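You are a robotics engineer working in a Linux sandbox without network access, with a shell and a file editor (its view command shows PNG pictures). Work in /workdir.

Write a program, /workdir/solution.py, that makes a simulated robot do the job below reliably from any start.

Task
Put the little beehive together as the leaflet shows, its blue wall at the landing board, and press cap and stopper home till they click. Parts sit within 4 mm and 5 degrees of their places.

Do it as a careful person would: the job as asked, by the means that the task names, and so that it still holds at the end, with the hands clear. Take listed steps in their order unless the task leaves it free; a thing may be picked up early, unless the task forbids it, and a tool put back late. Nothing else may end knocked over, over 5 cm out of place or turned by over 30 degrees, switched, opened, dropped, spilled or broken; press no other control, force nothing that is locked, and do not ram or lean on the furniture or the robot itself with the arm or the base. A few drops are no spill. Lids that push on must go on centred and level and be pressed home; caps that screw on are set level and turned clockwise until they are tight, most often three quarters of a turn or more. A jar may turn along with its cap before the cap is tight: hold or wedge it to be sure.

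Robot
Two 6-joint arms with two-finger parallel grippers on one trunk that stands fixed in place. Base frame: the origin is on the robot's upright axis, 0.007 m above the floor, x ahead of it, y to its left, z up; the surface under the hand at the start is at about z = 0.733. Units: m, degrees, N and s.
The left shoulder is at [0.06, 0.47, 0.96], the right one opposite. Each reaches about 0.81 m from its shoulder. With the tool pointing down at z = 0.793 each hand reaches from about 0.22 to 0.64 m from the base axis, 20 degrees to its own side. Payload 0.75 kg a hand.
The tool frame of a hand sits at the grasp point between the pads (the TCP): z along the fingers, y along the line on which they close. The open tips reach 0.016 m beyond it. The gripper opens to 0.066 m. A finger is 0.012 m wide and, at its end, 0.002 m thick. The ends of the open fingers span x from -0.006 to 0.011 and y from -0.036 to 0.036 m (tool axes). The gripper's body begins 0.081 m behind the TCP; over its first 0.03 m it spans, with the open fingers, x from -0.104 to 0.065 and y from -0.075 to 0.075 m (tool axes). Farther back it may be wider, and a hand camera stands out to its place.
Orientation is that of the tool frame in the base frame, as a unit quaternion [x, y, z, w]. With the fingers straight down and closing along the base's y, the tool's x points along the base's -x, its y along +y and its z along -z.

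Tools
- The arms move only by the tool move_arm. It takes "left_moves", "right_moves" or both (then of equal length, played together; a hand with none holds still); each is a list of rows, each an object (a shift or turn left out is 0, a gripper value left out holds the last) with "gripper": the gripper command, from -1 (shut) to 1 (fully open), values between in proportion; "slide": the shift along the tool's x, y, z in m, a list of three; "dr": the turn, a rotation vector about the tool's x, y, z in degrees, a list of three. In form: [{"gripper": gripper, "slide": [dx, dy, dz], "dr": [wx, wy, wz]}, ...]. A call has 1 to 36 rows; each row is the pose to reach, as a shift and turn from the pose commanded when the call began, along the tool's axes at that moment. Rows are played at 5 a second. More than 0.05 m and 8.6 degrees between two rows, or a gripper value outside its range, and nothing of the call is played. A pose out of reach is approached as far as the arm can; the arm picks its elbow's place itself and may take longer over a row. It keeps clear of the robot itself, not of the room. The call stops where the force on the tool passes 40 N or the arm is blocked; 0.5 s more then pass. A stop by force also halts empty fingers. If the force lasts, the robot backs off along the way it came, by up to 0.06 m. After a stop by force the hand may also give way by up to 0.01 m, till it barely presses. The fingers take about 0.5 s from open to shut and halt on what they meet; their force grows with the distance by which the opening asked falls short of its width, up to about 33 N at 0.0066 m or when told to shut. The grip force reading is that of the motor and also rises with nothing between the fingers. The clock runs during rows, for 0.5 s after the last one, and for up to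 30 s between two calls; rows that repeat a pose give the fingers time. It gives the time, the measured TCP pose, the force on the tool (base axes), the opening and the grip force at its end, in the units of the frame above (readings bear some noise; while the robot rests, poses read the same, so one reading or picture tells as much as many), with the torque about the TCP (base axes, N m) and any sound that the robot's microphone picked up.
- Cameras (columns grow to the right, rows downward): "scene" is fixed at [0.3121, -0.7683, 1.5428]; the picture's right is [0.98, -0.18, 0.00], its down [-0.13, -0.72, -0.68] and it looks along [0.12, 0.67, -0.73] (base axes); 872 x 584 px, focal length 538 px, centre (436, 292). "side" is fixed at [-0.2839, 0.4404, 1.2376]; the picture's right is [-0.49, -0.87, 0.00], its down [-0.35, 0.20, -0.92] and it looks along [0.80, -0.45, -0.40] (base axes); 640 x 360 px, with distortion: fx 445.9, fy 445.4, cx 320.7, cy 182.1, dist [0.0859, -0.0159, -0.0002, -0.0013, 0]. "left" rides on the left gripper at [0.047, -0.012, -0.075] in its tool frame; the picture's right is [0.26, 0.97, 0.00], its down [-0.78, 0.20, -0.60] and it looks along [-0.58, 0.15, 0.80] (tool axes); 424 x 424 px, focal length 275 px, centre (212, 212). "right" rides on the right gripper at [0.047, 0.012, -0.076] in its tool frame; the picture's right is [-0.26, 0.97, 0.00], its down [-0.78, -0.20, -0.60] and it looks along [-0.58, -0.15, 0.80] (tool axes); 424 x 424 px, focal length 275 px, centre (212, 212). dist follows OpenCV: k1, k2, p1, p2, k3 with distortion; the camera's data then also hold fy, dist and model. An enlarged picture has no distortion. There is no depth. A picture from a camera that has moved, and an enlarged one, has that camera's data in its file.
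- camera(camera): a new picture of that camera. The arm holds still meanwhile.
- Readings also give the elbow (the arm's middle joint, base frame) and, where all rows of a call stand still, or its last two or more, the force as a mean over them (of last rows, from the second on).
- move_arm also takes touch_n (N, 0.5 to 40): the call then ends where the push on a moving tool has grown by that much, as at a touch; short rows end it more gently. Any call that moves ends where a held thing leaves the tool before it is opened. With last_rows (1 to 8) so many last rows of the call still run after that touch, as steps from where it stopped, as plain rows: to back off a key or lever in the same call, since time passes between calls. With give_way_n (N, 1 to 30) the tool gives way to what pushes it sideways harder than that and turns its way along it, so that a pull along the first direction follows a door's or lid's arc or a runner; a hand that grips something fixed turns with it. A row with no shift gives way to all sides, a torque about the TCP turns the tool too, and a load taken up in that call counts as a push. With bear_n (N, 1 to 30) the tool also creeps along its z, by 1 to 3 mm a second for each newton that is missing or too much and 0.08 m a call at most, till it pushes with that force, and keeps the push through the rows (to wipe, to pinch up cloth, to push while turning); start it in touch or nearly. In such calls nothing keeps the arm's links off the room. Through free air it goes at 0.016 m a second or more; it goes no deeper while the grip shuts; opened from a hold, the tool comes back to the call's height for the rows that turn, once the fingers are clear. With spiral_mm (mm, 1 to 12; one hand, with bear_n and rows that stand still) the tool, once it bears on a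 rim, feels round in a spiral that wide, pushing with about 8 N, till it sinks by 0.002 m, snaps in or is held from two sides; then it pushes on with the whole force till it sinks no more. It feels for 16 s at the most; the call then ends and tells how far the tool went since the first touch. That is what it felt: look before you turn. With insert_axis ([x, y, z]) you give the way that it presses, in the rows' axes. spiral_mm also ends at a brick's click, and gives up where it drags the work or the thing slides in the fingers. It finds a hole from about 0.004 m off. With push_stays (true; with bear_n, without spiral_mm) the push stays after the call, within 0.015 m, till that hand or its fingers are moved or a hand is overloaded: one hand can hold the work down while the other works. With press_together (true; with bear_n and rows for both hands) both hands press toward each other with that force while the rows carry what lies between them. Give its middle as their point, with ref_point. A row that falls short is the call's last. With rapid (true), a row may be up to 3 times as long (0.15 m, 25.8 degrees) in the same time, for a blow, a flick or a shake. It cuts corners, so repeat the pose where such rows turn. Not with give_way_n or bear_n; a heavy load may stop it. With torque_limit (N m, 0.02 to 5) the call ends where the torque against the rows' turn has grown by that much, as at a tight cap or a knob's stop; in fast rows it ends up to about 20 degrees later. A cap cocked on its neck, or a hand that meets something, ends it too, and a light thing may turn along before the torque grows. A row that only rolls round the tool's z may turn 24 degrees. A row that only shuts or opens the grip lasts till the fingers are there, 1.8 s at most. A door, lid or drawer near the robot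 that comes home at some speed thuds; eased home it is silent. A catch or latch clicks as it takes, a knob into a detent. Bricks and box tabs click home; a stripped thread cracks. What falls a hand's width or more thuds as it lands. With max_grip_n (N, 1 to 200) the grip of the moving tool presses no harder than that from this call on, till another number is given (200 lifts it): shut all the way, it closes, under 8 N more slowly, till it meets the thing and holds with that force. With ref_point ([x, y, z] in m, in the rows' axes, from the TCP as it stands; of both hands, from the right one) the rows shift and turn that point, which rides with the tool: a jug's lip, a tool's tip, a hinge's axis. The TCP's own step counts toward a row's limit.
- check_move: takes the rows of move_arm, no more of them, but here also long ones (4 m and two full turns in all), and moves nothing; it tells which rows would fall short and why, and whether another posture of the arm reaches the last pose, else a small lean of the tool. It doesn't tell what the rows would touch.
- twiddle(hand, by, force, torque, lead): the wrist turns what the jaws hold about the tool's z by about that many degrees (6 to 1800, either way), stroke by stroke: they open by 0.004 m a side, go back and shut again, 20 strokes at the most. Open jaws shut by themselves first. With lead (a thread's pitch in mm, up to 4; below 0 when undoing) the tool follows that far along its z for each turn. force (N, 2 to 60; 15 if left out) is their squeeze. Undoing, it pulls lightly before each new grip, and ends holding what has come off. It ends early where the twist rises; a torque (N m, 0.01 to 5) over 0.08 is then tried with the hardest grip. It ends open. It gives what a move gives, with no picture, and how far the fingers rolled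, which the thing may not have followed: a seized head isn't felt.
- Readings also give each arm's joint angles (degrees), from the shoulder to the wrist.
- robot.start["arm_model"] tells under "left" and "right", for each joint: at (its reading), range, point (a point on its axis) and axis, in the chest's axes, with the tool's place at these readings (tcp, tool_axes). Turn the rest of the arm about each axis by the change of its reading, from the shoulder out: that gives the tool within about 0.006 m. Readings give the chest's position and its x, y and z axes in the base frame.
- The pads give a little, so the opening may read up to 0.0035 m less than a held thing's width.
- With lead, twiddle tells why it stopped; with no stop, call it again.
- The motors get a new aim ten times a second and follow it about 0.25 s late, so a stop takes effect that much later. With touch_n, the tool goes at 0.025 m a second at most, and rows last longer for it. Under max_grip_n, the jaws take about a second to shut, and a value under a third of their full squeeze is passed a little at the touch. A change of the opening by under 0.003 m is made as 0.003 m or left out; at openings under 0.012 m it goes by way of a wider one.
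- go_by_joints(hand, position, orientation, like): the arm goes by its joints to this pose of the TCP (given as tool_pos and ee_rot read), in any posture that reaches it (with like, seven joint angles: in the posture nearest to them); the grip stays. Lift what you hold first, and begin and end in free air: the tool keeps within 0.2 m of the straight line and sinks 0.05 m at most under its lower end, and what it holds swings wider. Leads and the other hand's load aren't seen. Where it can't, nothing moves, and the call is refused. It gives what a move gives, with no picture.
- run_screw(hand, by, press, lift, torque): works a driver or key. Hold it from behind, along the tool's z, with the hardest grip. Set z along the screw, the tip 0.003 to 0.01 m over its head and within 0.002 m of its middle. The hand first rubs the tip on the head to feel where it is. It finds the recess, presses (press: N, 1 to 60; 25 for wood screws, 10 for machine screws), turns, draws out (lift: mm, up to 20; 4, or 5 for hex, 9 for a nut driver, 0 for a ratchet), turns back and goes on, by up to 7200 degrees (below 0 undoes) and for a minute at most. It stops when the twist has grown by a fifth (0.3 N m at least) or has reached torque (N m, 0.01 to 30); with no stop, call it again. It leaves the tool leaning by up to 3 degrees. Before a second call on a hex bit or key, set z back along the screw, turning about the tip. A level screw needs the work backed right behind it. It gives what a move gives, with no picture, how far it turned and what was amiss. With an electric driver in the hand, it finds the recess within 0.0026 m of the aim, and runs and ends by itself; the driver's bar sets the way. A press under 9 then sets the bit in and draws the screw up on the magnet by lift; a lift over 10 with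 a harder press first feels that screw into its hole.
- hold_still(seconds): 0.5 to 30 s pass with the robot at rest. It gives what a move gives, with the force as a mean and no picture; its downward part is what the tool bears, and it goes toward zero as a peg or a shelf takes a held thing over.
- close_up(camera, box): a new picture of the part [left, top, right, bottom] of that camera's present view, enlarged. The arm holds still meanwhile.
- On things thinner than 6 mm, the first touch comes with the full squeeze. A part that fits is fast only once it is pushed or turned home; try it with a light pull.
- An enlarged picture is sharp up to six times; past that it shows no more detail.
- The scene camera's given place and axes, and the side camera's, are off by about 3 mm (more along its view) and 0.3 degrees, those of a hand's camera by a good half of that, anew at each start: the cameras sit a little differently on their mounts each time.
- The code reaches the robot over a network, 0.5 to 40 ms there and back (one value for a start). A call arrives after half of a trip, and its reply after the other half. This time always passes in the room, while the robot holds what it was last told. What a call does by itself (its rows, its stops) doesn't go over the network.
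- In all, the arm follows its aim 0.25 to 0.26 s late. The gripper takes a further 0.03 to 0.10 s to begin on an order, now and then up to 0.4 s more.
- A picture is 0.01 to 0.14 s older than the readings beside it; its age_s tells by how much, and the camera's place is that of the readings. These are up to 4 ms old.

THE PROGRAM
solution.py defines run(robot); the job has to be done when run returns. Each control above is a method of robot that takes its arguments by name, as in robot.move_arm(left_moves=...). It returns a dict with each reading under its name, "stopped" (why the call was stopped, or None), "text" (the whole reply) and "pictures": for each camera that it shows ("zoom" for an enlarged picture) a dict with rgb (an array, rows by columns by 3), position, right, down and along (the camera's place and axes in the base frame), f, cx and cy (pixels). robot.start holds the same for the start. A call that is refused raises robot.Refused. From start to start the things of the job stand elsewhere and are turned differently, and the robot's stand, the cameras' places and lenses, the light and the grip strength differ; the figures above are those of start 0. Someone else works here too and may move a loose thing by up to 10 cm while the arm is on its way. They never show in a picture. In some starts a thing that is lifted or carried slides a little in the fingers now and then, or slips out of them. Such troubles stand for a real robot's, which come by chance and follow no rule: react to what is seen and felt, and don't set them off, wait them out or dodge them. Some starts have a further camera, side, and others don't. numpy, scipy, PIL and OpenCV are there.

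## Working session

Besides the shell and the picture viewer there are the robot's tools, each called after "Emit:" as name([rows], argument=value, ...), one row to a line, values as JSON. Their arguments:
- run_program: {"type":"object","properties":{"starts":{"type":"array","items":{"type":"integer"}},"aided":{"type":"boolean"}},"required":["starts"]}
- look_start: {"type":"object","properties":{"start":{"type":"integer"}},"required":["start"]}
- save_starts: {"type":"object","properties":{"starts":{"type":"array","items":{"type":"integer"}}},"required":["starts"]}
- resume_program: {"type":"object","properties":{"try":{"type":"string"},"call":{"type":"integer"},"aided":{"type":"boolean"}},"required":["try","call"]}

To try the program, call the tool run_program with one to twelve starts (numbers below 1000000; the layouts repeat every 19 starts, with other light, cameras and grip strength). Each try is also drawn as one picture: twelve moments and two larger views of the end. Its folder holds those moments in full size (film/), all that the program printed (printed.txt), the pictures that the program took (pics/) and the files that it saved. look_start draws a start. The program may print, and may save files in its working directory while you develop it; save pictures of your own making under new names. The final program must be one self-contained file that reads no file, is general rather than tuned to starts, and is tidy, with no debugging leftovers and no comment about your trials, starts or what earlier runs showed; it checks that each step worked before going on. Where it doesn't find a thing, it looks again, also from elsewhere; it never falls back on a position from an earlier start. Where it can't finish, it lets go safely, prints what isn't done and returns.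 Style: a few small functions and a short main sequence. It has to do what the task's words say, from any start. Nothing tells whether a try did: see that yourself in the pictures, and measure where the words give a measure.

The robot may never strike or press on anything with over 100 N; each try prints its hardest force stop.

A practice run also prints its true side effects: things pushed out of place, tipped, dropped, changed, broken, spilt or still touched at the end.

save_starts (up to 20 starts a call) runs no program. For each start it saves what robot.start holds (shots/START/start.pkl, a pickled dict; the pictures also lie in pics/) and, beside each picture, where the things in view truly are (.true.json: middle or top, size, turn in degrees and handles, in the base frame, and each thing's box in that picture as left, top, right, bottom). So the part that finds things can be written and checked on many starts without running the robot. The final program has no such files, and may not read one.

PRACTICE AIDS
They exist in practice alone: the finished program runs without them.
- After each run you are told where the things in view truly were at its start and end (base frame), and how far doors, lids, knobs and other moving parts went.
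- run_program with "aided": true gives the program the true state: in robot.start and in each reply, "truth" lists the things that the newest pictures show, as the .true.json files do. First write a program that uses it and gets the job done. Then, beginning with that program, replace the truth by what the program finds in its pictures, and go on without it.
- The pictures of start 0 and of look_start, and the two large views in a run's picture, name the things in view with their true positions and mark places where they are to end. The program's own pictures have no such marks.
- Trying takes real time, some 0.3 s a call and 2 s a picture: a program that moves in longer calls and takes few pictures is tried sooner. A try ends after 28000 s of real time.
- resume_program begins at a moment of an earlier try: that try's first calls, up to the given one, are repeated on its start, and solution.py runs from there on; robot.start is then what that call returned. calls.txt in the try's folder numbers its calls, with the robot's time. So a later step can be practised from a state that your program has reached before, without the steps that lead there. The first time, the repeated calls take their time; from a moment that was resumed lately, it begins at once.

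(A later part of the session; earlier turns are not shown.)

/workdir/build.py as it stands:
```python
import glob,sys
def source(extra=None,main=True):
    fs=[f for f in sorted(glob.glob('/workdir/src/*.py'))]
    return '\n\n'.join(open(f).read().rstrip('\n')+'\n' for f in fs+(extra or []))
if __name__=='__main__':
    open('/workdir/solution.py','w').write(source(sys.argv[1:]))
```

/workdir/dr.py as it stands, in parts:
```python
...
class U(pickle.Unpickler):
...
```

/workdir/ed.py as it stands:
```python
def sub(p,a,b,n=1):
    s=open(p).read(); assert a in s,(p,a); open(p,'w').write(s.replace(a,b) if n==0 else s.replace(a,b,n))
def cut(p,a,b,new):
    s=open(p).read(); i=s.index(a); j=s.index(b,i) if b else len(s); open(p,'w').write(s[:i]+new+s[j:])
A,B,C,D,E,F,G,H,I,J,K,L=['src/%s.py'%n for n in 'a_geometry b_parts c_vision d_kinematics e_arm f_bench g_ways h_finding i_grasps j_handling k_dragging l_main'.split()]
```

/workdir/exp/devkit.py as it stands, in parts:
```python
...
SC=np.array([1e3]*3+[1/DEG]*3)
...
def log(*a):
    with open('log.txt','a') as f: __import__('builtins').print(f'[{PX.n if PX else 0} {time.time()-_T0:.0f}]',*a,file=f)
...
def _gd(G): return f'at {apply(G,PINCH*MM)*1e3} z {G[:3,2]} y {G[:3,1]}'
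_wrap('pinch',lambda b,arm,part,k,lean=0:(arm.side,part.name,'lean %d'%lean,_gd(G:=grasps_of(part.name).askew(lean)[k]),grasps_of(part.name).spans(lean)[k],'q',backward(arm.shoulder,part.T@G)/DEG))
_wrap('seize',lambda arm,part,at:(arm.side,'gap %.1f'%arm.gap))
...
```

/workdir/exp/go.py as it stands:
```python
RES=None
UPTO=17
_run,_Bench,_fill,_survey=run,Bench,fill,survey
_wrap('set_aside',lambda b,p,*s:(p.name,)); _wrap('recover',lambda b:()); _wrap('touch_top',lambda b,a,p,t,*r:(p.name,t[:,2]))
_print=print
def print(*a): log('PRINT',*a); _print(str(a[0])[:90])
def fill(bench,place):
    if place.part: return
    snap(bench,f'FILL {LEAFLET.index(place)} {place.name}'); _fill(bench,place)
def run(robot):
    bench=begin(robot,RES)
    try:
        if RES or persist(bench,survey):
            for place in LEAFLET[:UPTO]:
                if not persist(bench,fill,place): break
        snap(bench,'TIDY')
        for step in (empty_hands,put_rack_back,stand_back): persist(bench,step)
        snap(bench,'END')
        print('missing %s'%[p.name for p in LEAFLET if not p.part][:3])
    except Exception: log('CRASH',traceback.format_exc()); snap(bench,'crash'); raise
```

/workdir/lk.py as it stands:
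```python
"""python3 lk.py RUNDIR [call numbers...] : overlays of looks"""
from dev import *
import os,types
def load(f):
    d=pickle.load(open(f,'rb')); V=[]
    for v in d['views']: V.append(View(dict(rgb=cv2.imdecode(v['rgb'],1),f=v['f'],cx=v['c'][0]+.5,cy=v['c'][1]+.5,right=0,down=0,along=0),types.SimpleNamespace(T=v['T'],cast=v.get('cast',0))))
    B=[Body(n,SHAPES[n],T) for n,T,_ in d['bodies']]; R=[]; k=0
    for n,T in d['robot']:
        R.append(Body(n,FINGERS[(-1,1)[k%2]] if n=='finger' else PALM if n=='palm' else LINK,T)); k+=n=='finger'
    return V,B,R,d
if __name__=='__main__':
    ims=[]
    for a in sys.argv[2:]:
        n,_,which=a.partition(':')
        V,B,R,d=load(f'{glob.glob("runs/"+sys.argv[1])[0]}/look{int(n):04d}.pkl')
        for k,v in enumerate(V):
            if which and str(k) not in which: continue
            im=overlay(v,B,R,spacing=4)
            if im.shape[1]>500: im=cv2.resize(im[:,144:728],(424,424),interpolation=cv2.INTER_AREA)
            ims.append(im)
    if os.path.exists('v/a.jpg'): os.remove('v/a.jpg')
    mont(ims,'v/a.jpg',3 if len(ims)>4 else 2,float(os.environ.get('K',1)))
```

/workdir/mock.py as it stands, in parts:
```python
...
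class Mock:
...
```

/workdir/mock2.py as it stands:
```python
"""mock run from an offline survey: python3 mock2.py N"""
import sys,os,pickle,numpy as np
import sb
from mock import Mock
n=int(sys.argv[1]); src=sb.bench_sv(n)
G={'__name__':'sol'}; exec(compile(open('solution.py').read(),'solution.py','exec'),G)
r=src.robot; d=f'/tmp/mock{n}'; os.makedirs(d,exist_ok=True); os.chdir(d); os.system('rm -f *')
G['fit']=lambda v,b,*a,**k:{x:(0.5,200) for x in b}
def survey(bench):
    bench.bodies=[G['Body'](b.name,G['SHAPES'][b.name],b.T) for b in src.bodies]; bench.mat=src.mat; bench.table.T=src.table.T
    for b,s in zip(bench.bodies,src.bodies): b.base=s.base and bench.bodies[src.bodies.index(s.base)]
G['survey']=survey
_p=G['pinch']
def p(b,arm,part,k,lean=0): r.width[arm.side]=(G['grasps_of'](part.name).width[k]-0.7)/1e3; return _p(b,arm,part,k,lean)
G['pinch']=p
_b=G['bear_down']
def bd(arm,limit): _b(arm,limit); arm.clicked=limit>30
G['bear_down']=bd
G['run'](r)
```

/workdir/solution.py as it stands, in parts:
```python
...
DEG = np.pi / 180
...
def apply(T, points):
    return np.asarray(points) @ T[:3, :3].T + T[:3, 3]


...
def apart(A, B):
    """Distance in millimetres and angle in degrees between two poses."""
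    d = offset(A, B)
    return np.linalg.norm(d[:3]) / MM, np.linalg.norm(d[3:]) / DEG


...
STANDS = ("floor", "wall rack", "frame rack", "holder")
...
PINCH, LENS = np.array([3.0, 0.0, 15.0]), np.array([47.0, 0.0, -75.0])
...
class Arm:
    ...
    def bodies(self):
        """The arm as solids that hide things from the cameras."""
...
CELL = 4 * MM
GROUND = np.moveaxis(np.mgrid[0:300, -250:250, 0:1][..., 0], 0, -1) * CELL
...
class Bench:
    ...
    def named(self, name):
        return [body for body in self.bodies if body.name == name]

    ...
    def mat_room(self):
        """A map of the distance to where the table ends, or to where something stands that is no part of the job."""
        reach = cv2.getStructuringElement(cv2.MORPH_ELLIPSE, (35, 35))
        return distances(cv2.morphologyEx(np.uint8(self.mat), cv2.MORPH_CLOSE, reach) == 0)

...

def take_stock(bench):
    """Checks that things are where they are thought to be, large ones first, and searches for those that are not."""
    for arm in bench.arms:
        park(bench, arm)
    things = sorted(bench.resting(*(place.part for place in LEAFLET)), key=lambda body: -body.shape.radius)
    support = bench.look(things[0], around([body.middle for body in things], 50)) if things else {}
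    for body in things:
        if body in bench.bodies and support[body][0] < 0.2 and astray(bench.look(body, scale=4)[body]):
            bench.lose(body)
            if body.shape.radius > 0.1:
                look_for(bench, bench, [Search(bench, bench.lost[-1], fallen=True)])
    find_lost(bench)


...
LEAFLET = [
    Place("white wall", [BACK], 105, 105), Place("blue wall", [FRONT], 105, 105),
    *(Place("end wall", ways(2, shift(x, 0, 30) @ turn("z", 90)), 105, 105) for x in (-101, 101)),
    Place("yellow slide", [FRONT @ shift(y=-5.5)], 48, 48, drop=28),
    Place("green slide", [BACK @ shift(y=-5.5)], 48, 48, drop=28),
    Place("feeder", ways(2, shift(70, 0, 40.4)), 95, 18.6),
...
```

```bash
cd /workdir && ls -la --time-style=full-iso src solution.py exp/devkit.py exp/go.py build.py mock.py mock2.py dr.py ed.py lk.py lq | cut -c24-; wc -l src/*.py | tail -13; cp solution.py /tmp/sol_before.py; python3 build.py exp/devkit.py exp/go.py; cmp solution.py /tmp/sol_before.py && echo same build; for d in runs/*; do echo -n "$(basename $d):$(ls $d | wc -l) "; done; echo; ls v | wc -l; ls shots | wc -l; ls old/src_ctx16a old/src_ctx15a | tr '\n' ' '
```

```text
t    282 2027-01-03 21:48:30.173671877 +0000 build.py
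t   1944 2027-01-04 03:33:12.887886757 +0000 dr.py
t    420 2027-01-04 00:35:55.796775729 +0000 ed.py
t   6373 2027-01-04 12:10:23.934639411 +0000 exp/devkit.py
t    870 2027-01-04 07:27:09.707404426 +0000 exp/go.py
t   1132 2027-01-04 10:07:31.357736811 +0000 lk.py
t    401 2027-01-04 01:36:11.562063532 +0000 lq
t   2271 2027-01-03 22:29:36.884027316 +0000 mock.py
t    915 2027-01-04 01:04:11.703115523 +0000 mock2.py
t 153612 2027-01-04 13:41:22.861599284 +0000 solution.py



nt  4096 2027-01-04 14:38:47.130555812 +0000 .
nt  4096 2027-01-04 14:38:52.714556047 +0000 ..
nt  6748 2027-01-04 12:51:21.774878013 +0000 a_geometry.py
nt  7717 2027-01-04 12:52:29.869746732 +0000 b_parts.py
nt 11916 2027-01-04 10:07:31.355393238 +0000 c_vision.py
nt  7317 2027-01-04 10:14:06.953215134 +0000 d_kinematics.py
nt 12179 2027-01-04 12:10:23.933997100 +0000 e_arm.py
nt 11918 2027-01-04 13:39:48.145947256 +0000 f_bench.py
nt  4459 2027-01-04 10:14:06.962068257 +0000 g_ways.py
nt 22684 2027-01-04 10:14:20.552981239 +0000 h_finding.py
nt 13159 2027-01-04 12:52:29.869922932 +0000 i_grasps.py
nt 13882 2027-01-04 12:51:21.775801584 +0000 j_handling.py
nt 31325 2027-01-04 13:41:22.833013971 +0000 k_dragging.py
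nt  3039 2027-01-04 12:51:21.775923214 +0000 l_main.py
   189 src/a_geometry.py
   123 src/b_parts.py
   226 src/c_vision.py
   139 src/d_kinematics.py
   225 src/e_arm.py
   239 src/f_bench.py
    81 src/g_ways.py
   375 src/h_finding.py
   247 src/i_grasps.py
   288 src/j_handling.py
   527 src/k_dragging.py
    82 src/l_main.py
  2741 total
same build
002_start16:4 003_start1:5 003_start11:5 003_start8:5 004_start4:4 005_start3:4 005_start4:4 006_start4:4 007_start4:5 008_start14:4 008_start6:4 009_start6:10 010_start6:5 011_start6:5 012_start6:10 013_start6:5 014_start6:5 015_start6:7 016_start9:26 017_start9:179 018_start9:11 019_start9:21 020_start9:29 021_start14:23 021_start15:23 022_start100:6 022_start101:6 022_start102:6 022_start103:6 022_start104:6 022_start95:6 022_start96:6 022_start97:6 022_start98:6 022_start99:6 023_start105:6 023_start106:6 023_start107:6 023_start108:6 023_start109:6 023_start110:6 023_start111:6 023_start112:6 023_start113:6 025_start100:68 025_start107:117 026_start100:223 026_start107:266 030_start100:156 030_start98:146 031_start114:203 031_start128:213 032_start4:47 032_start9:46 033_start0:41 033_start1:41 033_start10:33 033_start12:41 033_start13:42 033_start17:44 033_start18:37 033_start2:42 033_start3:41 033_start4:9 033_start7:41 033_start9:41 034_start115:0 034_start116:0 034_start117:0 034_start118:0 034_start119:0 034_start120:0 035_start121:0 035_start122:0 035_start123:0 035_start124:0 035_start125:0 035_start126:0 035_start127:0 036_start129:0 036_start130:0 036_start131:0 036_start132:0 036_start133:0 036_start134:0 036_start135:0 037_start130:0 037_start134:0 038_start125:0 038_start129:0 038_start132:0 038_start135:0 039_start118:0 039_start121:0 039_start125:0 039_start129:0 039_start132:0 039_start134:0 040_start136:0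 040_start137:0 040_start138:0 040_start139:0 040_start140:0 040_start141:0 040_start142:0 041_start141:0 042_start143:0 042_start144:0 042_start145:0 042_start146:0 042_start147:0 042_start148:0 042_start149:0 043_start37:0 043_start77:0 044_start150:0 044_start151:0 044_start152:0 044_start153:0 044_start154:0 044_start155:0 044_start156:0 045_start157:0 045_start158:0 045_start159:0 045_start160:0 045_start161:0 045_start162:0 045_start163:0 046_start164:0 046_start165:0 046_start166:0 046_start167:1 046_start168:0 046_start169:0 046_start170:0 047_start156:0 047_start167:0 047_start170:0 047_start77:0 048_start167:0 049_start171:0 049_start172:0 049_start173:0 049_start174:0 049_start175:0 049_start176:0 049_start177:0 
116
95
old/src_ctx15a:  old/src_ctx16a: 
```

```bash
cd /workdir && du -sm runs/* | sort -n | tail -12 | tr '\n' ' '; du -sm v shots; rm -f runs/0{16,17,18,19,20,21,25,26,30,31,32}_*/look*.pkl runs/033_*/look*.pkl; du -sh runs
cat > sn.py <<'E'
"""load a snapshot offline: bench=snapshot('034_start118',285)"""
from dr import *
def snapshot(run,n):
    _,bench,L=U(open(f'/workdir/runs/{run}/snap{n:04d}.pkl','rb')).load()
    for p,l in zip(LEAFLET,L): p.base,p.part=l
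    return bench
G['log']=print; G['SC']=SC=np.array([1e3]*3+[1/DEG]*3)
np.set_printoptions(precision=1,suppress=True,linewidth=200)
def topmap(bench,extra=(),f='v/a.jpg',K=2.4):
    m=bench.mat_room(); im=np.zeros(m.shape+(3,),np.uint8); im[m>0]=(70,90,70); im[bench.mat]=(110,150,110); im=cv2.resize(im,None,fx=K,fy=K,interpolation=cv2.INTER_NEAREST)
    P=lambda p:np.int32(((p[...,:2]-GROUND[0,0,:2])/CELL+.5)[...,::-1]*K)
    for b in bench.bodies: cv2.polylines(im,[cv2.convexHull(P(b.corners))],True,(255,255,255),1)
    for s,T in extra: cv2.polylines(im,[cv2.convexHull(P(apply(T,s.corners)))],True,(255,0,255),1)
    for a in bench.arms: cv2.circle(im,tuple(map(int,P(a.shoulder))),int(.72/CELL*K),(255,255,0),1)
    Image.fromarray(im[::-1,::-1]).save(f)
E
cat > mock3.py <<'E'
"""mock run from a snapshot: python3 mock3.py RUN CALL  -> /tmp/mock3_RUN/log.txt"""
import sys,os,pickle,numpy as np
import sn
from mock import Mock
run,call=sys.argv[1],int(sys.argv[2]); src=sn.snapshot(run,call)
G={'__name__':'sol'}; exec(compile(open('solution.py').read(),'solution.py','exec'),G)
r=Mock(0,G); d=f'/tmp/mock3_{run}'; os.makedirs(d,exist_ok=True); os.chdir(d); os.system('rm -f log.txt *.pkl')
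G['fit']=lambda v,b,*a,**k:{x:(0.5,200) for x in b}
def survey(bench):
    bench.bodies=[G['Body'](b.name,G['SHAPES'][b.name],b.T) for b in src.bodies]; bench.mat=src.mat; bench.table.T=src.table.T; bench.beyond=src.beyond; bench.rim=src.rim
    for b,s in zip(bench.bodies,src.bodies): b.base=s.base and bench.bodies[src.bodies.index(s.base)]; b.home=s.home
    for p,q in zip(G['LEAFLET'],sn.LEAFLET):
        if q.part: p.part,p.base=bench.bodies[src.bodies.index(q.part)],bench.floor
    for a,s in zip(bench.arms,src.arms): a.errors[22:25]=s.errors[22:25]
G['survey']=survey
G['take_stock']=lambda b:None
_p=G['pinch']
def p(b,arm,part,k,lean=0): r.width[arm.side]=(G['grasps_of'](part.name).width[k]-0.7)/1e3; return _p(b,arm,part,k,lean)
G['pinch']=p
_b=G['bear_down']
def bd(arm,limit): _b(arm,limit); arm.clicked=limit>30
G['bear_down']=bd
G['run'](r)
os.system('''awk -f /workdir/sm.awk log.txt; echo; grep "drag plan" log.txt''')
E
cat > sm.awk <<'E'
/SNAP FILL/{if($5!=l||!s)printf " %s:", $5; l=$5; s=1} /SNAP TIDY/{printf " tidy:"} /PINCH/{printf "p"} /PRINT [^m]/{printf "!"} /TOUCH_TOP/{printf "T"} /DRAGGED/{printf "D"} /SET_ASIDE/{printf "A(%s)",$4} /   mouth/{printf "m"}
E
cat > sm <<'E'
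#!/bin/bash
for d in runs/$1_*; do echo -n "$(basename $d)"; awk -f /workdir/sm.awk $d/log.txt; echo; done
E
cat > ev <<'E'
#!/bin/bash
grep -B${2:-4} "PRINT [^m]" runs/$1/log.txt | cut -c1-210 | head -${3:-80}
E
cat > dq <<'E'
#!/bin/bash
grep -E "drag plan|stage|DRAGGED|SET_ASIDE|PRINT|hauled" runs/$1/log.txt | cut -c1-200
E
cat > mk <<'E'
#!/bin/bash
export OMP_NUM_THREADS=1 OPENBLAS_NUM_THREADS=1
python3 build.py exp/devkit.py exp/go.py
for n in "$@"; do python3 mock2.py $n 2>&1 | tail -8 & done; wait
E
cat > st.py <<'E'
"""how far racks/holder ended from their start"""
from sn import *
import sys
for d in sorted(glob.glob(f'runs/{sys.argv[1]}_*')):
    S=sorted(glob.glob(d+'/snap*')); a,b=[snapshot(d[5:],int(s[-8:-4])) for s in (S[0],S[-1])]
    print(d[5:],*[f"{n} {np.linalg.norm(x.middle-y.middle)*1e3:.0f}mm {apart(x.T,y.T)[1]:.0f}deg;" for n in STANDS[1:] for x,y in zip(a.named(n),b.named(n))])
E
chmod +x sm ev dq mk; cat lk.py lq; timeout 400 ./mk 2 5
```

```text
72	runs/033_start17 72	runs/033_start7 80	runs/032_start4 82	runs/032_start9 128	runs/025_start107 174	runs/026_start100 220	runs/031_start114 222	runs/030_start98 238	runs/030_start100 340	runs/026_start107 437	runs/031_start128 524	runs/017_start9 12	v
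451	shots
1.9G	runs
"""python3 lk.py RUNDIR [call numbers...] : overlays of looks"""
from dev import *
import os,types
def load(f):
    d=pickle.load(open(f,'rb')); V=[]
    for v in d['views']: V.append(View(dict(rgb=cv2.imdecode(v['rgb'],1),f=v['f'],cx=v['c'][0]+.5,cy=v['c'][1]+.5,right=0,down=0,along=0),types.SimpleNamespace(T=v['T'],cast=v.get('cast',0))))
    B=[Body(n,SHAPES[n],T) for n,T,_ in d['bodies']]; R=[]; k=0
    for n,T in d['robot']:
        R.append(Body(n,FINGERS[(-1,1)[k%2]] if n=='finger' else PALM if n=='palm' else LINK,T)); k+=n=='finger'
    return V,B,R,d
if __name__=='__main__':
    ims=[]
    for a in sys.argv[2:]:
        n,_,which=a.partition(':')
        V,B,R,d=load(f'{glob.glob("runs/"+sys.argv[1])[0]}/look{int(n):04d}.pkl')
        for k,v in enumerate(V):
            if which and str(k) not in which: continue
            im=overlay(v,B,R,spacing=4)
            if im.shape[1]>500: im=cv2.resize(im[:,144:728],(424,424),interpolation=cv2.INTER_AREA)
            ims.append(im)
    if os.path.exists('v/a.jpg'): os.remove('v/a.jpg')
    mont(ims,'v/a.jpg',3 if len(ims)>4 else 2,float(os.environ.get('K',1)))
#!/bin/bash
# lq RUN [from [to]]: short log
awk -v a=${2:-0} -v b=${3:-99999} '{n=substr($1,2)+0} n>=a&&n<=b' runs/$1/log.txt | sed 's/,\? \?"[a-z]* joints allow[^"]*"//' | grep -v "move_arm \[\]\|\] settle\|\] find\|\] glance\|SEIZE\|  down \| press \|\] look .* 0\.[2-9][0-9]/" | sed 's/ at \[.*//; s/  */ /g; s/ call [0-9]* clock.*//; s/ cpu.*//; s/\(\.[0-9]\)[0-9]\{3,\}/\1/g' | cut -c1-${W:-150}
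missing []
missing []
```

```bash
cd /workdir && cat build.py; grep -n "log(\|dbg\|SC\b" src/*.py | grep -v "np.log(" | cut -c1-110; cat src/a_geometry.py
```

```text
import glob,sys
def source(extra=None,main=True):
    fs=[f for f in sorted(glob.glob('/workdir/src/*.py'))]
    return '\n\n'.join(open(f).read().rstrip('\n')+'\n' for f in fs+(extra or []))
if __name__=='__main__':
    open('/workdir/solution.py','w').write(source(sys.argv[1:]))
src/b_parts.py:3:COLOURS = {  # brightness against the mat, log(red / green), log(blue / green), and their spr
src/e_arm.py:174:        log('   hauled', force, 'read', self.force, 'gap', self.gap, 'short', offset(self.T, 
src/h_finding.py:241:            self.dbg = [(m, s, T) for (m, T, *_), s in zip(trials, scores)]
src/j_handling.py:180:        log('press', newtons, arm.force, arm.T[:3, 3] * 1e3)
src/j_handling.py:235:            log('   mouth', offset(self.seat, self.part.T) * SC, self.feet()[:, 2].max()
src/j_handling.py:248:            log('   down', offset(self.seat, self.part.T) * SC, self.arm.force, height)
src/j_handling.py:286:    log('   SEATED', part.name, (inv(way.seat) @ part.T)[:3, 3] * 1e3, offset(way.seat, 
src/k_dragging.py:252:            log('   drag plan', ground.name, 'merit %.1f from %.1f' % (truly, now), offs
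src/k_dragging.py:299:        log('   stage', offset(way[0], way[-1])[[0, 1, 5]] * SC[[0, 1, 5]], 'went', offs
src/k_dragging.py:307:    log('   DRAGGED', offset(poses[-1], ground.T) * SC)
"""Assembles the little beehive with two arms.

Every part is known as a few convex solids. Their edges are fitted to the pictures, which tells
where the parts and the hands truly are; grasps and ways are planned on the same solids.
"""
import copy
import functools
import itertools
import re
import operator

import cv2
import numpy as np
from scipy.spatial import ConvexHull
from scipy.spatial.transform import Rotation

MM = 0.001
DEG = np.pi / 180
UP = np.array([0.0, 0.0, 1.0])
first, inv = operator.itemgetter(0), np.linalg.inv


class Trouble(Exception):
    """A step did not work out."""


# ---------------------------------------------------------------- poses

def pose(position=(0, 0, 0), rotation=None):
    T = np.eye(4)
    T[:3, 3] = position
    if rotation is not None:
        T[:3, :3] = rotation
    return T


def shift(x=0.0, y=0.0, z=0.0):
    """A translation given in millimetres."""
    return pose(np.array([x, y, z], float) * MM)


def turn(axis, degrees):
    i, j = {"x": (1, 2), "y": (2, 0), "z": (0, 1)}[axis]
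    T = np.eye(4)
    T[i, i] = T[j, j] = np.cos(degrees * DEG)
    T[j, i] = np.sin(degrees * DEG)
    T[i, j] = -T[j, i]
    return T


def apply(T, points):
    return np.asarray(points) @ T[:3, :3].T + T[:3, 3]


def rotvec(R):
    return Rotation.from_matrix(R).as_rotvec()


def motion(twist, pivot):
    """The rigid motion that turns about the pivot by twist[3:] and shifts by twist[:3]."""
    R = cv2.Rodrigues(np.asarray(twist[3:], float))[0]
    return pose(pivot + twist[:3] - R @ pivot, R)


def offset(A, B):
    """Shift and rotation vector, in base axes, that lead from pose A to pose B."""
    return np.r_[B[:3, 3] - A[:3, 3], rotvec(B[:3, :3] @ A[:3, :3].T)]


def nudged(T, twist):
    return motion(np.asarray(twist, float), T[:3, 3]) @ T


def apart(A, B):
    """Distance in millimetres and angle in degrees between two poses."""
    d = offset(A, B)
    return np.linalg.norm(d[:3]) / MM, np.linalg.norm(d[3:]) / DEG


def line(A, B, mm, degrees):
    """Poses on the straight way from A to B, no farther apart than given."""
    n = int(max(np.divide(apart(A, B), (mm, degrees)))) + 1
    return [nudged(A, offset(A, B) * k / n) for k in range(1, n + 1)]


def unit(v):
    return v / (np.linalg.norm(v, axis=-1, keepdims=True) + 1e-12)


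def heading(T):
    return np.arctan2(T[1, 0], T[0, 0]) / DEG


def grid(x, y, z):
    return list(itertools.product(*map(np.atleast_1d, (x, y, z))))


def around(points, reach):
    """The corners of a box that holds the points with so many millimetres to spare."""
    points = np.atleast_2d(points)
    return np.array(grid(*zip(points.min(0) - reach * MM, points.max(0) + reach * MM)))


# ---------------------------------------------------------------- solids

class Solid:
    """A convex solid of one colour, from corners in millimetres."""

    def __init__(self, corners, paint):
        hull = ConvexHull(np.unique(np.round(np.array(corners, float), 9), axis=0) * MM)
        self.corners, self.paint = hull.points[hull.vertices], paint
        self.planes = hull.equations[np.unique(hull.equations.round(5) + 0.0, axis=0, return_index=True)[1]]

    def edge_points(self, step=1.5 * MM):
        """Rows of point, tangent, the two face normals and the length of edge it stands for."""
        on = np.abs(self.corners @ self.planes[:, :3].T + self.planes[:, 3]) < 1e-6
        rows = []
        for i, j in zip(*np.nonzero(np.triu(on.astype(int) @ on.T, 1) == 2)):
            a, b = self.corners[i], self.corners[j]
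            length = np.linalg.norm(b - a)
            n = max(1, int(length / step))
            rest = np.r_[unit(b - a), self.planes[on[i] & on[j], :3].ravel(), length / n]
            rows.append(np.c_[a + np.outer((np.arange(n) + 0.5) / n, b - a), np.tile(rest, (n, 1))])
        return np.vstack(rows)


def box(x, y, z, paint, bevel=0.0):
    """A box; a single number is a half width, and the bevel takes off its top edges."""
    x, y, z = [(-v, v) if np.isscalar(v) else sorted(v) for v in (x, y, z)]
    b = np.broadcast_to(bevel, 4)
    top = itertools.product((x[0] + b[0], x[1] - b[1]), (y[0] + b[2], y[1] - b[3]), z[1:])
    return Solid([*itertools.product(x, y, (z[0], z[1] - b.max())), *top], paint)


def plate(x, y, height, paint, bevel):
    """An upright plate with bevels round its top and its foot."""
    return Solid(grid((-x, x), (-y, y), (bevel, height - bevel)) + grid((bevel - x, x - bevel), (bevel - y, y - bevel), (0, height)), paint)


def disc(radius, z, paint, x=0.0, bevel=0.0, taper=0.0):
    """A cylinder; the bevel takes off its upper edge and the taper its lower one."""
    rings = [(radius - taper, z[0]), (radius, z[0] + taper), (radius, z[1] - bevel), (radius - bevel, z[1])]
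    return Solid([(x + r * np.cos(a), r * np.sin(a), h) for r, h in rings
                  for a in np.arange(24) * 15 * DEG], paint)


class Shape:
    """A rigid set of solids."""

    def __init__(self, solids):
        self.solids = solids
        self.corners = np.vstack([s.corners for s in solids])
        self.low, self.high = self.corners.min(0), self.corners.max(0)
        self.middle, self.radius = (self.low + self.high) / 2, np.linalg.norm(self.high - self.low) / 2
        self.edges = np.vstack([s.edge_points() for s in solids])
        self.rank = np.arange(len(self.edges)) * 0.618034 % 1
        self.blocks = [((s.corners.max(0) + s.corners.min(0)) / 2, np.ptp(s.corners, axis=0) / 2) for s in solids]
        self.centre = np.average([middle for middle, _ in self.blocks], 0, [half.prod() for _, half in self.blocks])
        points = np.vstack([self.corners, self.edges[:, :3]])
        points = points[np.argsort(-np.linalg.norm((points - self.middle) / (self.high - self.low), axis=1))]
        points = points[np.unique(np.floor((points - self.middle) / (14 * MM)), axis=0, return_index=True)[1]]
        self.balls = np.c_[points, np.zeros(len(points))]


class Body:
    """A shape at a pose in the base frame; its base is the body or the arm that bears it."""

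    def __init__(self, name, shape, T, base=None):
        self.name, self.shape, self.T, self.base = name, shape, T, base
        self.home, self.misses = None, []  # where it was before it was first handled, and the grasps that have failed on it
        self.fallen = False

    @property
    def middle(self):
        return apply(self.T, self.shape.middle)

    @property
    def corners(self):
        return apply(self.T, self.shape.corners)


def arrange(bodies, poses):
    for body, T in zip(bodies, poses):
        body.T = T


def move(group, T):
    """Gives the first body this pose, and takes the others along."""
    arrange(group, T @ inv(group[0].T) @ [body.T for body in group])
```

```bash
cd /workdir && cat src/h_finding.py
```

```text
# ---------------------------------------------------------------- finding things

LIKELY, CERTAIN = 0.13, 0.24  # how well edges and colours must agree with a thing
QUARTER_TURNS = Rotation.create_group("O").as_matrix()


def lying(shape):
    """The attitudes in which a shape can rest on a table, each with its middle over the origin."""
    hull, found = Solid(shape.corners / MM, "mat"), []
    for *normal, distance in hull.planes:
        T = pose((0, 0, -distance), Rotation.align_vectors([-UP], [normal])[0].as_matrix())
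        T = pose(-apply(T, shape.middle) * [1, 1, 0]) @ T
        corners = apply(T, hull.corners)
        foot = cv2.convexHull(np.float32(corners[corners[:, 2] < 0.05 * MM, :2] / MM))
        steadiness = cv2.pointPolygonTest(foot, (0, 0), True) * MM / apply(T, shape.middle)[2]
        found.append((steadiness, T))
    kept = []
    for steadiness, T in sorted(found, key=lambda item: -item[0]):
        if steadiness > 0.03 and all(T[2, :3] @ other[2, :3] < 0.6 for other in kept):
            kept.append(T)
    return kept


def merged(bodies):
    """One shape for a group of bodies, in the frame of the first."""
    return Shape([Solid(apply(inv(bodies[0].T) @ body.T, solid.corners) / MM, solid.paint)
                  for body in bodies for solid in body.shape.solids])


def unexplained(view, pixels, known):
    """The paints at a grid of pixels, and which of them show a known body or lie beyond the picture."""
    paints = view.paints(pixels)
    _, owner, paint, _ = trace(view, pixels.reshape(-1, 2), known)
    fits = paints.reshape(len(paint), -1)[np.arange(len(paint)), paint] > 0.2
    return paints, (fits & (owner >= 0)).reshape(pixels.shape[:2]) | ~view.shows(pixels)


def guesses(view, shape, attitudes, level, known, count=5):
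    """Poses on the table at which the colours in a view suit the shape, with their scores."""
    height = level + np.mean([apply(T, shape.middle)[2] for T in attitudes])
    pitch = min(shape.radius / 4, 12 * MM)
    ground = np.moveaxis(np.mgrid[0.15:1.0:pitch, -0.95:0.95:pitch, height:height + 1:2][..., 0], 0, -1)
    pixels, depth = view.project(ground)
    paints, taken = unexplained(view, pixels, known)
    paints[taken] = 0
    sizes = np.zeros(len(PAINTS))
    for solid, (_, half) in zip(shape.solids, shape.blocks):
        sizes[PAINTS.index(solid.paint)] += np.sort(half)[1:].prod()
    blur = lambda image, k: cv2.GaussianBlur(image, (0, 0), k * shape.radius / pitch)
    presence = np.exp(np.log(blur(paints, 0.4) + 0.01) @ sizes / sizes.sum()) * np.minimum(blur(paints[..., 0], 1), 0.25)
    found = []
    for _ in range(count):
        cell = np.unravel_index(presence.argmax(), presence.shape)
        if presence[cell] < 0.005:
            break
        presence[np.linalg.norm(ground - ground[cell], axis=2) < shape.radius * 0.9] = 0
        lattice = pixels[cell] + np.mgrid[-24:25, -24:25].T * view.f * shape.radius / depth[cell] / 13
        patch, taken = unexplained(view, lattice, known)
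        patch[..., 0] = 0.6 * patch[..., 0] + 0.4 * (1 - patch[..., sizes.argmax()])
        patch[taken] = [0.7] + [0.25] * (len(PAINTS) - 1)
        for attitude, yaw in itertools.product(attitudes, range(0, 360, 15 if shape.radius > 0.03 else 90)):
            T = pose((*ground[cell][:2], level)) @ turn("z", yaw) @ attitude
            _, owner, paint, _ = trace(view, lattice[9:-9, 9:-9].reshape(-1, 2), [Body("guess", shape, T)])
            inside, paint = np.float32(owner == 0).reshape(31, 31), paint.reshape(31, 31)
            ring = cv2.dilate(inside, np.ones((5, 5))) - inside
            weight = inside / (inside.sum() + 1) * 0.6 + ring / (ring.sum() + 1) * 0.4
            scores = sum(cv2.matchTemplate(patch[..., k], weight * (paint == k), cv2.TM_CCORR) for k in np.unique(paint))
            ray = view.rays(lattice[15:, 15:][np.unravel_index(scores.argmax(), scores.shape)])
            spot = view.T[:3, 3] + ray * (height - view.T[2, 3]) / ray[2]
            found.append((scores.max(), pose(spot - ground[cell]) @ T))
    return found


@functools.cache
def skin(shape):
    """Points spread over the outside of a shape, with their outward directions scaled by area, and their paints."""
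    rows = []
    for R in QUARTER_TURNS[np.unique(QUARTER_TURNS[:, :, 2].round(), axis=0, return_index=True)[1]]:
        half = np.abs((shape.high - shape.middle) @ R[:, :2])
        pixels = np.array(list(itertools.product(*(np.linspace(-h, h, 2 * int(9 * h / shape.radius) + 3)[1::2] for h in half))))
        view = View(dict(zip(("right", "down", "along"), R.T), position=shape.middle - 5 * R[:, 2], rgb=np.eye(3)[None], f=5, cx=0.5, cy=0.5))
        depth, owner, paint, _ = trace(view, pixels, [Body("model", shape, np.eye(4))])
        outward = np.tile(-R[:, 2] * half.prod() / len(pixels), (len(pixels), 1))
        rows.append(np.c_[view.T[:3, 3] + view.rays(pixels) * depth[:, None], outward, paint][owner == 0])
    points, outward, paint = np.split(np.float32(np.vstack(rows)), (3, 6), 1)
    outward /= np.sqrt(0.1 + (paint == paint.T).mean(1, keepdims=True))  # small features count for more
    return points, 4 * outward / np.abs(outward).sum(), np.int32(paint[:, 0])


def centred(shape, middles, rotations):
    """Poses that put a shape's middle at these points."""
    poses = np.tile(np.eye(4), (len(middles), 1, 1))
    poses[:, :3, :3], poses[:, :3, 3] = rotations, middles - rotations @ shape.middle
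    return poses


class Tumble:
    """What the colours in some views tell about a part that may have come to rest in any attitude."""

    def __init__(self, bench, views, body):
        self.bench, self.body, self.maps = bench, body, []
        for view in views:
            pixels = np.mgrid[:view.size[0]:3, :view.size[1]:3].T
            paints, flat = np.log(view.paints(pixels) + 0.06).reshape(-1, len(PAINTS)), pixels.reshape(-1, 2)
            depth, owner, paint, _ = trace(view, flat, [bench.table, *bench.bodies])
            known = paints[np.arange(len(paint)), paint]
            known[(owner <= 0) & (bench.mat_room()[cells(view.T[:3, 3] + view.rays(flat) * depth[:, None])] < 0)] /= 8
            self.maps.append((view, depth, paints - known[:, None]))

    def sightings(self, points):
        """For each view: whether nothing known hides the points, their pixels, and by how much each paint suits a pixel better."""
        for view, depths, gains in self.maps:
            pixels, depth = view.project(points)
            index = np.int32(np.clip(pixels + 1, 0, view.size - 1) / 3) @ [1, (view.size[0] + 2) // 3]
            yield view, view.shows(pixels) & (depth < depths[index] + 4 * MM), index, gains

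    def score(self, poses):
        """How much the part explains in each pose, less what it sinks into things or hangs in the air."""
        points, outward, paint = skin(self.body.shape)
        balls, faces = placed(poses, np.pad(points, ((0, 0), (0, 1)))), outward @ np.swapaxes(poses[:, :3, :3], 1, 2)
        racks = [body for body in self.bench.bodies if body.name in STANDS[1:]]
        gap, pocket = room(balls, self.bench.obstacles(*racks)) / MM, room(balls, racks) / MM
        total = -0.06 * np.maximum(-np.minimum(gap + 2, pocket + 14), 0) - 0.02 * np.maximum(np.minimum(gap, pocket) - 4, 0)
        total -= 2 * np.linalg.norm(balls[:, :, :2].mean(1) - self.body.middle[:2], axis=1)
        for view, seen, index, gains in self.sightings(balls[..., :3]):
            area = np.maximum(faces @ unit(view.T[:3, 3] - balls[:, 0, :3])[..., None], 0)[..., 0]
            total += (area * seen * gains[index, paint]).sum(1) / len(self.maps)
        return total

    def guesses(self, count=5):
        """The best poses that random steps lead to from where the part's colours show."""
        shape, random = self.body.shape, self.bench.random
        places = random.uniform((0.15, -0.9, 0), (0.9, 0.9, 0.17), (300000, 3)) + self.bench.table.T[:3, 3]
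        hints = sum(seen * gains[:, np.setdiff1d(skin(shape)[2], 0)].max(1)[index] for _, seen, index, gains in self.sightings(places))
        places = places[np.argsort(3 * np.linalg.norm((places - self.body.middle)[:, :2], axis=1) - hints)[:300]]
        places = np.vstack([places, places * UP + (self.body.middle + random.normal(0, 0.02, places.shape)) * [1, 1, 0]])
        poses = centred(shape, np.repeat(places, 3, 0), Rotation.random(1800, random).as_matrix())
        for reach, kept in zip(np.geomspace(0.7, 0.08, 16), np.geomspace(500, 40, 16)):
            tries = 3600 // len(poses)
            old = np.repeat(poses, tries, 0)
            steps = random.normal(size=(len(old), 6)) * reach * (np.arange(len(old)) % tries / tries)[:, None]
            new = centred(shape, old[:, :3] @ np.r_[shape.middle, 1] + steps[:, :3] * shape.radius / 2,
                          Rotation.from_rotvec(steps[:, 3:]).as_matrix() @ old[:, :3, :3])
            scores = self.score(new).reshape(-1, tries)
            poses = new[np.arange(len(poses)) * tries + scores.argmax(1)][np.argsort(-scores.max(1))[:int(kept)]]
        found = []
        for T, corners in zip(poses, placed(poses, np.pad(around(shape.corners, 0), ((0, 0), (0, 1))))):
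            if all(np.linalg.norm(corners[:, None] - other, axis=2).min(1).max() > 0.25 * shape.radius for _, other in found):
                found.append((T, corners))
        return [T for T, _ in found[:count]]


def lookalikes(shape, same):
    """The quarter and half turns after which a shape is the very same, or else those after which it fills about the same space."""
    size = shape.high - shape.low
    pivot = pose(np.where(size > size.min(), shape.middle, shape.centre))
    turns = [pivot @ pose(rotation=R) @ inv(pivot) for R in QUARTER_TURNS if np.allclose(np.abs(R) @ size, size, 0.3)]
    change = lambda T: np.linalg.norm(apply(T, shape.corners)[:, None] - shape.corners, axis=2).min(1).max()
    return [T for T in turns if (change(T) < 0.5 * MM) == same]


def agreement(view, bodies, others):
    """How well the colours agree where the bodies should show, and the share of them that shows."""
    corners = view.project(np.vstack([body.corners for body in bodies]))[0]
    lattice = corners.min(0) + np.mgrid[0:1:32j, 0:1:32j].T * np.ptp(corners, axis=0)
    pixels = lattice.reshape(-1, 2)
    depth, owner, paint, _ = trace(view, pixels, bodies)
    shown = (owner >= 0) & (owner < len(bodies)) & view.shows(pixels) & (depth < trace(view, pixels, others)[0] + 2 * MM)
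    fits = view.paints(lattice).reshape(len(pixels), -1)[shown, paint[shown]]
    return np.minimum(fits * 3, 1).sum() / (shown.sum() + 3), min(shown.mean() / 0.55, 1)


def attitudes_of(name, fallen):
    """How a thing may stand, lie or lean when it is laid out, or when it may have fallen."""
    shape = SHAPES[name]
    if "slide" in name:
        return [*lying(shape)[:4 if fallen else 2], shift(z=19) @ turn("x", 53) @ pose(-shape.middle)]
    return lying(shape) if fallen and name not in STANDS else [pose(-shape.middle * [1, 1, 0])]


def free_slots(bench, name):
    """The empty seats in racks, holder and hive that a part of this kind may be in, each with what it belongs to."""
    slots = [(rack, seat) for rack, stock in (*STOCK.items(), *SLOTS.items()) for kind, seat in stock if kind == name]
    slots += [("floor", seat) for place in LEAFLET if place.name == name and place.base for seat in place.seats[:1]]
    return [(base, seat) for rack, seat in slots for base in bench.named(rack)
            if all(apart(other.T, base.T @ seat)[0] > 15 for other in bench.named(name))]


class Search:
    """The search for a group of bodies, with the wide and the enlarged pictures that it has used so far."""

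    def __init__(self, bench, group, fallen):
        self.bench, self.group, self.body, self.shape = bench, group, group[0], merged(group)
        self.attitudes, self.last = attitudes_of(self.body.name, fallen), [self.body.T] * fallen
        self.merit, self.views, self.zooms = 0.0, [], []

    def pictures_of(self, trial, owner):
        """The enlarged pictures, from different outlooks, that show the bodies best."""
        middle, view = apply(trial[0].T, self.shape.middle), self.views[-1]
        near = {wide: zoom for spot, wide, zoom in self.zooms if np.linalg.norm(spot - middle) < 0.5 * self.shape.radius}
        worth = lambda picture: np.prod(agreement(picture, trial, self.bench.bodies))
        if view not in near and worth(view) > 0.08:
            near[view] = self.bench.shoot(owner, around(middle, 0.85 * self.shape.radius / MM))
            self.zooms.append((middle, view, near[view]))
        return sorted(near.values(), key=worth)[-3:]

    def trial(self, T, owner, tilt=0):
        """Fits the bodies from a guessed pose; gives how well they then agree, their pose and how much of them was seen."""
        trial, known = [Body(body.name, body.shape, T @ inv(self.body.T) @ body.T) for body in self.group], self.bench.bodies
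        tilt, doubt = tilt or 4 * (T[2, 2] < 0.999 or "slide" in self.body.name), self.bench.level_doubt
        play = Play(trial, spread((7, 7, doubt if tilt or len(self.views) == 1 else 1), (tilt, tilt, 6)), apply(T, self.shape.middle))
        if T is not self.body.T and tilt < 5:
            fit(self.views[-1:], trial, [play], known, (12, 9), 3)
        zooms = self.pictures_of(trial, owner)
        if not zooms:
            return 0.0, T, 0.0
        lenses = [Play([zoom], spread(1.5, 0)) for zoom in zooms]
        support = fit(zooms, trial, [play, *lenses], known, (24, 10, 5)).values()
        (colour, shown), overall = [np.transpose([agreement(view, trial, known) for view in views]) + 1e-6
                                    for views in (zooms, self.views)]
        for lens in lenses:
            lens.set(np.zeros(3))
        merit = sum(share * n for share, n in support) / (sum(n for _, n in support) + 5) * np.tanh(2 * shown.sum())
        merit *= np.average(colour, weights=shown) ** 2 * min(np.average(overall[0], weights=overall[1]) / 0.6, 1) ** 2
        sunk = trial[0].corners[:, 2].min() - apply(T, self.body.shape.corners)[:, 2].min()
        return merit * np.exp(-(sunk / (3.4 * doubt * MM)) ** 4) * (1.6 if self.base_at(trial[0].T) else 1), trial[0].T, shown.sum()

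    def base_at(self, T):
        """The rack, holder or hive in whose slot the part sits at this pose, if any."""
        slots = free_slots(self.bench, self.body.name)
        return next((base for base, seat in slots if np.less(apart(T, base.T @ seat), (8, 14)).all()), None)

    def with_tumbles(self, found, owner):
        """Adds trials in any attitude, and weighs all trials by how much of the views they explain."""
        shape, last = self.body.shape, self.last[0]
        tumble = Tumble(self.bench, self.views[-5:], Body(self.body.name, shape, last))
        trial = lambda T, tilt: self.trial(min((T @ M for M in lookalikes(shape, True)), key=lambda T: apart(T, last)[1]), owner, tilt)

        def weighed(trials):
            scores = tumble.score(np.array([T for _, T, _ in trials]))
            self.dbg = [(m, s, T) for (m, T, *_), s in zip(trials, scores)]
            weights = np.exp(2 * (scores - scores.max()) / max(scores.max(), 1)) * np.clip(scores.max() / 0.15, 0.01, 1)
            weights *= [1.1 - min(shape.radius, 0.07) * apart(T, last)[1] / 40 for _, T, _ in trials]
            return [(merit * weight, T, seen) for (merit, T, seen), weight in zip(trials, weights)]

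        below = [base.T @ seat for base, seat in free_slots(self.bench, self.body.name)]
        below = [T @ shift(z=10) @ turn("yx"[shape.high[:2].argmin()], degrees) for T in below
                 for degrees in (-40, -24, -10, 10, 24, 40) if np.linalg.norm((T - last)[:2, 3]) < 20 * MM]
        found = found + [trial(T, 7) for T in (*tumble.guesses(), *below)]
        best = max(weighed(found), key=first)[1]
        return weighed(found + [trial(best @ M, 5) for M in lookalikes(shape, False)])

    def go_on(self, owner, view):
        """Puts the bodies where they agree best with this view and the earlier ones; tells whether that is certain."""
        bench, body = self.bench, self.body
        self.views.append(view)
        ranked = guesses(view, self.shape, self.attitudes, bench.table.T[2, 3], bench.bodies)
        ranked = sorted((guess for guess in ranked if bench.on_table(apply(guess[1], self.shape.middle))), key=first)[::-1]
        starts = []
        for score, T in ranked:
            new = not any(np.less(apart(T, other), (25, 20)).all() for other in starts)
            if new and len(starts) < 7 and score > max(0.42, ranked[0][0] - 0.15):
                starts.append(T)
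        starts = [body.T] * int(self.merit > 0) + self.last + starts
        found = [(0.0, body.T, 0.0), *(self.trial(T, owner) for T in starts)]
        found += [self.trial(base.T @ seat, owner, 4 * len(self.last)) for base, seat in free_slots(bench, body.name)]
        if starts and body.name == "floor":
            found.append(self.trial(max(found, key=first)[1] @ turn("z", 180), owner))
        if self.last and body.name not in STANDS and len(self.views) > 1:
            found = self.with_tumbles(found, owner)
        self.merit, T, seen = max(found, key=first)
        body.base = self.base_at(T)
        move(self.group, T)
        return self.merit > CERTAIN and seen > 1.1


def level_table(bench):
    """Puts all that is known on one level table, and sets the fixed camera's lean by it."""
    grounds = [body for body in bench.bodies if not body.base]
    level = np.median([body.corners[:, 2].min() for body in grounds for _ in range(1 + int(body.shape.radius / 0.02))])
    for ground in grounds:
        ray = ground.middle - bench.lens.T[:3, 3]
        move(bench.group(ground), pose(ray * (level - ground.corners[:, 2].min()) / ray[2]) @ ground.T)
    views = [bench.shoot(bench, apply(ground.T, merged(bench.group(ground)).corners)) for ground in grounds]
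    plays = [Play(bench.group(ground), spread((3, 3, 0), (0, 0, 0.5))) for ground in grounds]
    plays += [Play(bench.bodies, spread((0, 0, 3), 0)), Play([bench.lens, *views], spread(0, (0.25, 0.25, 0)))]
    fit(views, bench.bodies, plays, limits=(8, 8, 5))
    bench.table.T, bench.level_doubt = pose(grounds[0].corners.min(0) * UP), 3


def outlooks(bench):
    """The hands' cameras in turn, from several places high over the table."""
    for arm in [arm for arm in bench.arms[::-1] if not arm.held]:
        inward = -np.sign(arm.shoulder[1])
        for waist, pitch, elbow, bend, roll in ((30, -5, 90, 95, 0), (50, 15, 65, 115, 35), (10, 22, 55, 105, -80)):
            travel(bench, arm, forward(arm.shoulder, np.array([inward * waist, pitch, elbow, 0, bend, inward * roll]) * DEG)[0], 66)
            yield arm
        park(bench, arm)


def look_for(bench, owner, searches):
    """Looks with one camera for the things that are lost or in doubt."""
    view = bench.glance(owner)
    bench.chart(view)
    for search in list(searches):
        bench.bodies = [body for body in bench.bodies if body not in search.group]
        if search.go_on(owner, view):
            searches.remove(search)
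        if search.merit > LIKELY:
            bench.bodies += search.group


def outlooks_on(bench, points):
    """The hands' cameras in turn, each time from a place where it looks down on the next of these points."""
    for point in points:
        choices = []
        for arm in [arm for arm in bench.arms if not arm.held]:
            q = bench.random.uniform((-90, -15, 35, -60, 20, -150), (90, 65, 140, 60, 120, 150), (20000, 6)) * DEG
            lenses = forward(arm.shoulder, q)[0] @ arm.mount
            ray, seen = point - lenses[:, :3, 3], unit((inv(lenses) @ np.r_[point, 1])[:, :3])
            cost = 2 * np.linalg.norm(seen - unit(np.array([0, -0.35, 1])), axis=1) + 3 * np.linalg.norm(ray + 0.28 * UP, axis=1)
            few = np.argsort(cost)[:40]
            few = few[bench.overhang(arm.balls(q[few])) < 20 * MM]
            choices += [(cost[k], arm, q[k]) for k in few[clearance(bench, arm, q[few]) > 45 * MM][:1]]
        for _, arm, q in sorted(choices, key=first)[:1]:
            travel(bench, arm, forward(arm.shoulder, q)[0], 66)
            yield arm
            park(bench, arm)


def find_lost(bench):
    """Searches for the things that are lost, first about where they were last, from as many places as it takes."""
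    searches = [Search(bench, group, fallen=True) for group in bench.lost]
    spots = [group[0].middle * [1, 1, 0] + bench.table.T[:3, 3] + bench.random.normal(size=3) * [stray, stray, 0]
             for stray in (0, 0.1, 0.15) for group in bench.lost]
    owners = itertools.chain([bench], outlooks_on(bench, spots), outlooks(bench))
    while searches and (owner := next(owners, None)):
        look_for(bench, owner, searches)
    bench.lost = [group for group in bench.lost if group[0] not in bench.bodies]


def take_stock(bench):
    """Checks that things are where they are thought to be, large ones first, and searches for those that are not."""
    for arm in bench.arms:
        park(bench, arm)
    things = sorted(bench.resting(*(place.part for place in LEAFLET)), key=lambda body: -body.shape.radius)
    support = bench.look(things[0], around([body.middle for body in things], 50)) if things else {}
    for body in things:
        if body in bench.bodies and support[body][0] < 0.2 and astray(bench.look(body, scale=4)[body]):
            bench.lose(body)
            if body.shape.radius > 0.1:
                look_for(bench, bench, [Search(bench, bench.lost[-1], fallen=True)])
    find_lost(bench)


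def survey(bench):
    """Finds everything on the table."""
    bench.bodies, bench.lost = [], []
    for name in ("floor", "roof", "crown board", "wall rack", "frame rack", "holder", "feeder",
                 "yellow slide", "green slide", "cage", "stopper", "cap"):
        ground = Body(name, SHAPES[name], shift(x=450))
        bench.lost.append([ground, *(Body(kind, SHAPES[kind], ground.T @ seat, ground) for kind, seat in STOCK.get(name, ()))])
    searches = [Search(bench, group, fallen=False) for group in bench.lost]
    for arm in bench.arms:
        park(bench, arm)
    look_for(bench, bench, searches)
    if bench.bodies:
        level_table(bench)
    for arm in outlooks(bench):
        look_for(bench, arm, searches)
    for arm in outlooks_on(bench, (search.body.middle for search in 2 * searches if search.merit < CERTAIN)):
        look_for(bench, arm, searches)
    bench.lost = [group for group in bench.lost if group[0] not in bench.bodies]
    for body in bench.bodies:
        bench.mat |= footprint(body.shape, [body.T])
```

```bash
cd /workdir && cat > build.py <<'E'
"""plain: final build (log lines stripped); with extra files: dev build"""
import glob,sys,re
def source(extra=None,main=True):
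    fs=[f for f in sorted(glob.glob('/workdir/src/*.py'))]
    return '\n\n'.join(open(f).read().rstrip('\n')+'\n' for f in fs+(extra or []))
if __name__=='__main__':
    s=source(sys.argv[1:])
    if not sys.argv[1:]: s=re.sub(r'(?m)^ +log\(.*\n','',s)
    open('/workdir/solution.py','w').write(s)
E
cat > /tmp/e.py <<'E'
from ed import *
sub(H,'''            self.dbg = [(m, s, T) for (m, T, *_), s in zip(trials, scores)]
''','')
sub(A,'''import re
import operator
''','''import operator
import re
''')
E
PYTHONPATH=$PYTHONPATH:/workdir python3 /tmp/e.py; python3 build.py; grep -n "[^.]log(\|dbg\|\bSC\b" solution.py | cut -c1-100; python3 -m pyflakes solution.py 2>&1 | head; python3 -c "import ast;ast.parse(open('solution.py').read())"; wc solution.py; awk 'length>140' solution.py | wc -l
```

```text
194:COLOURS = {  # brightness against the mat, log(red / green), log(blue / green), and their spread
python3.13: No module named pyflakes
  2754  18493 145292 solution.py
1
```

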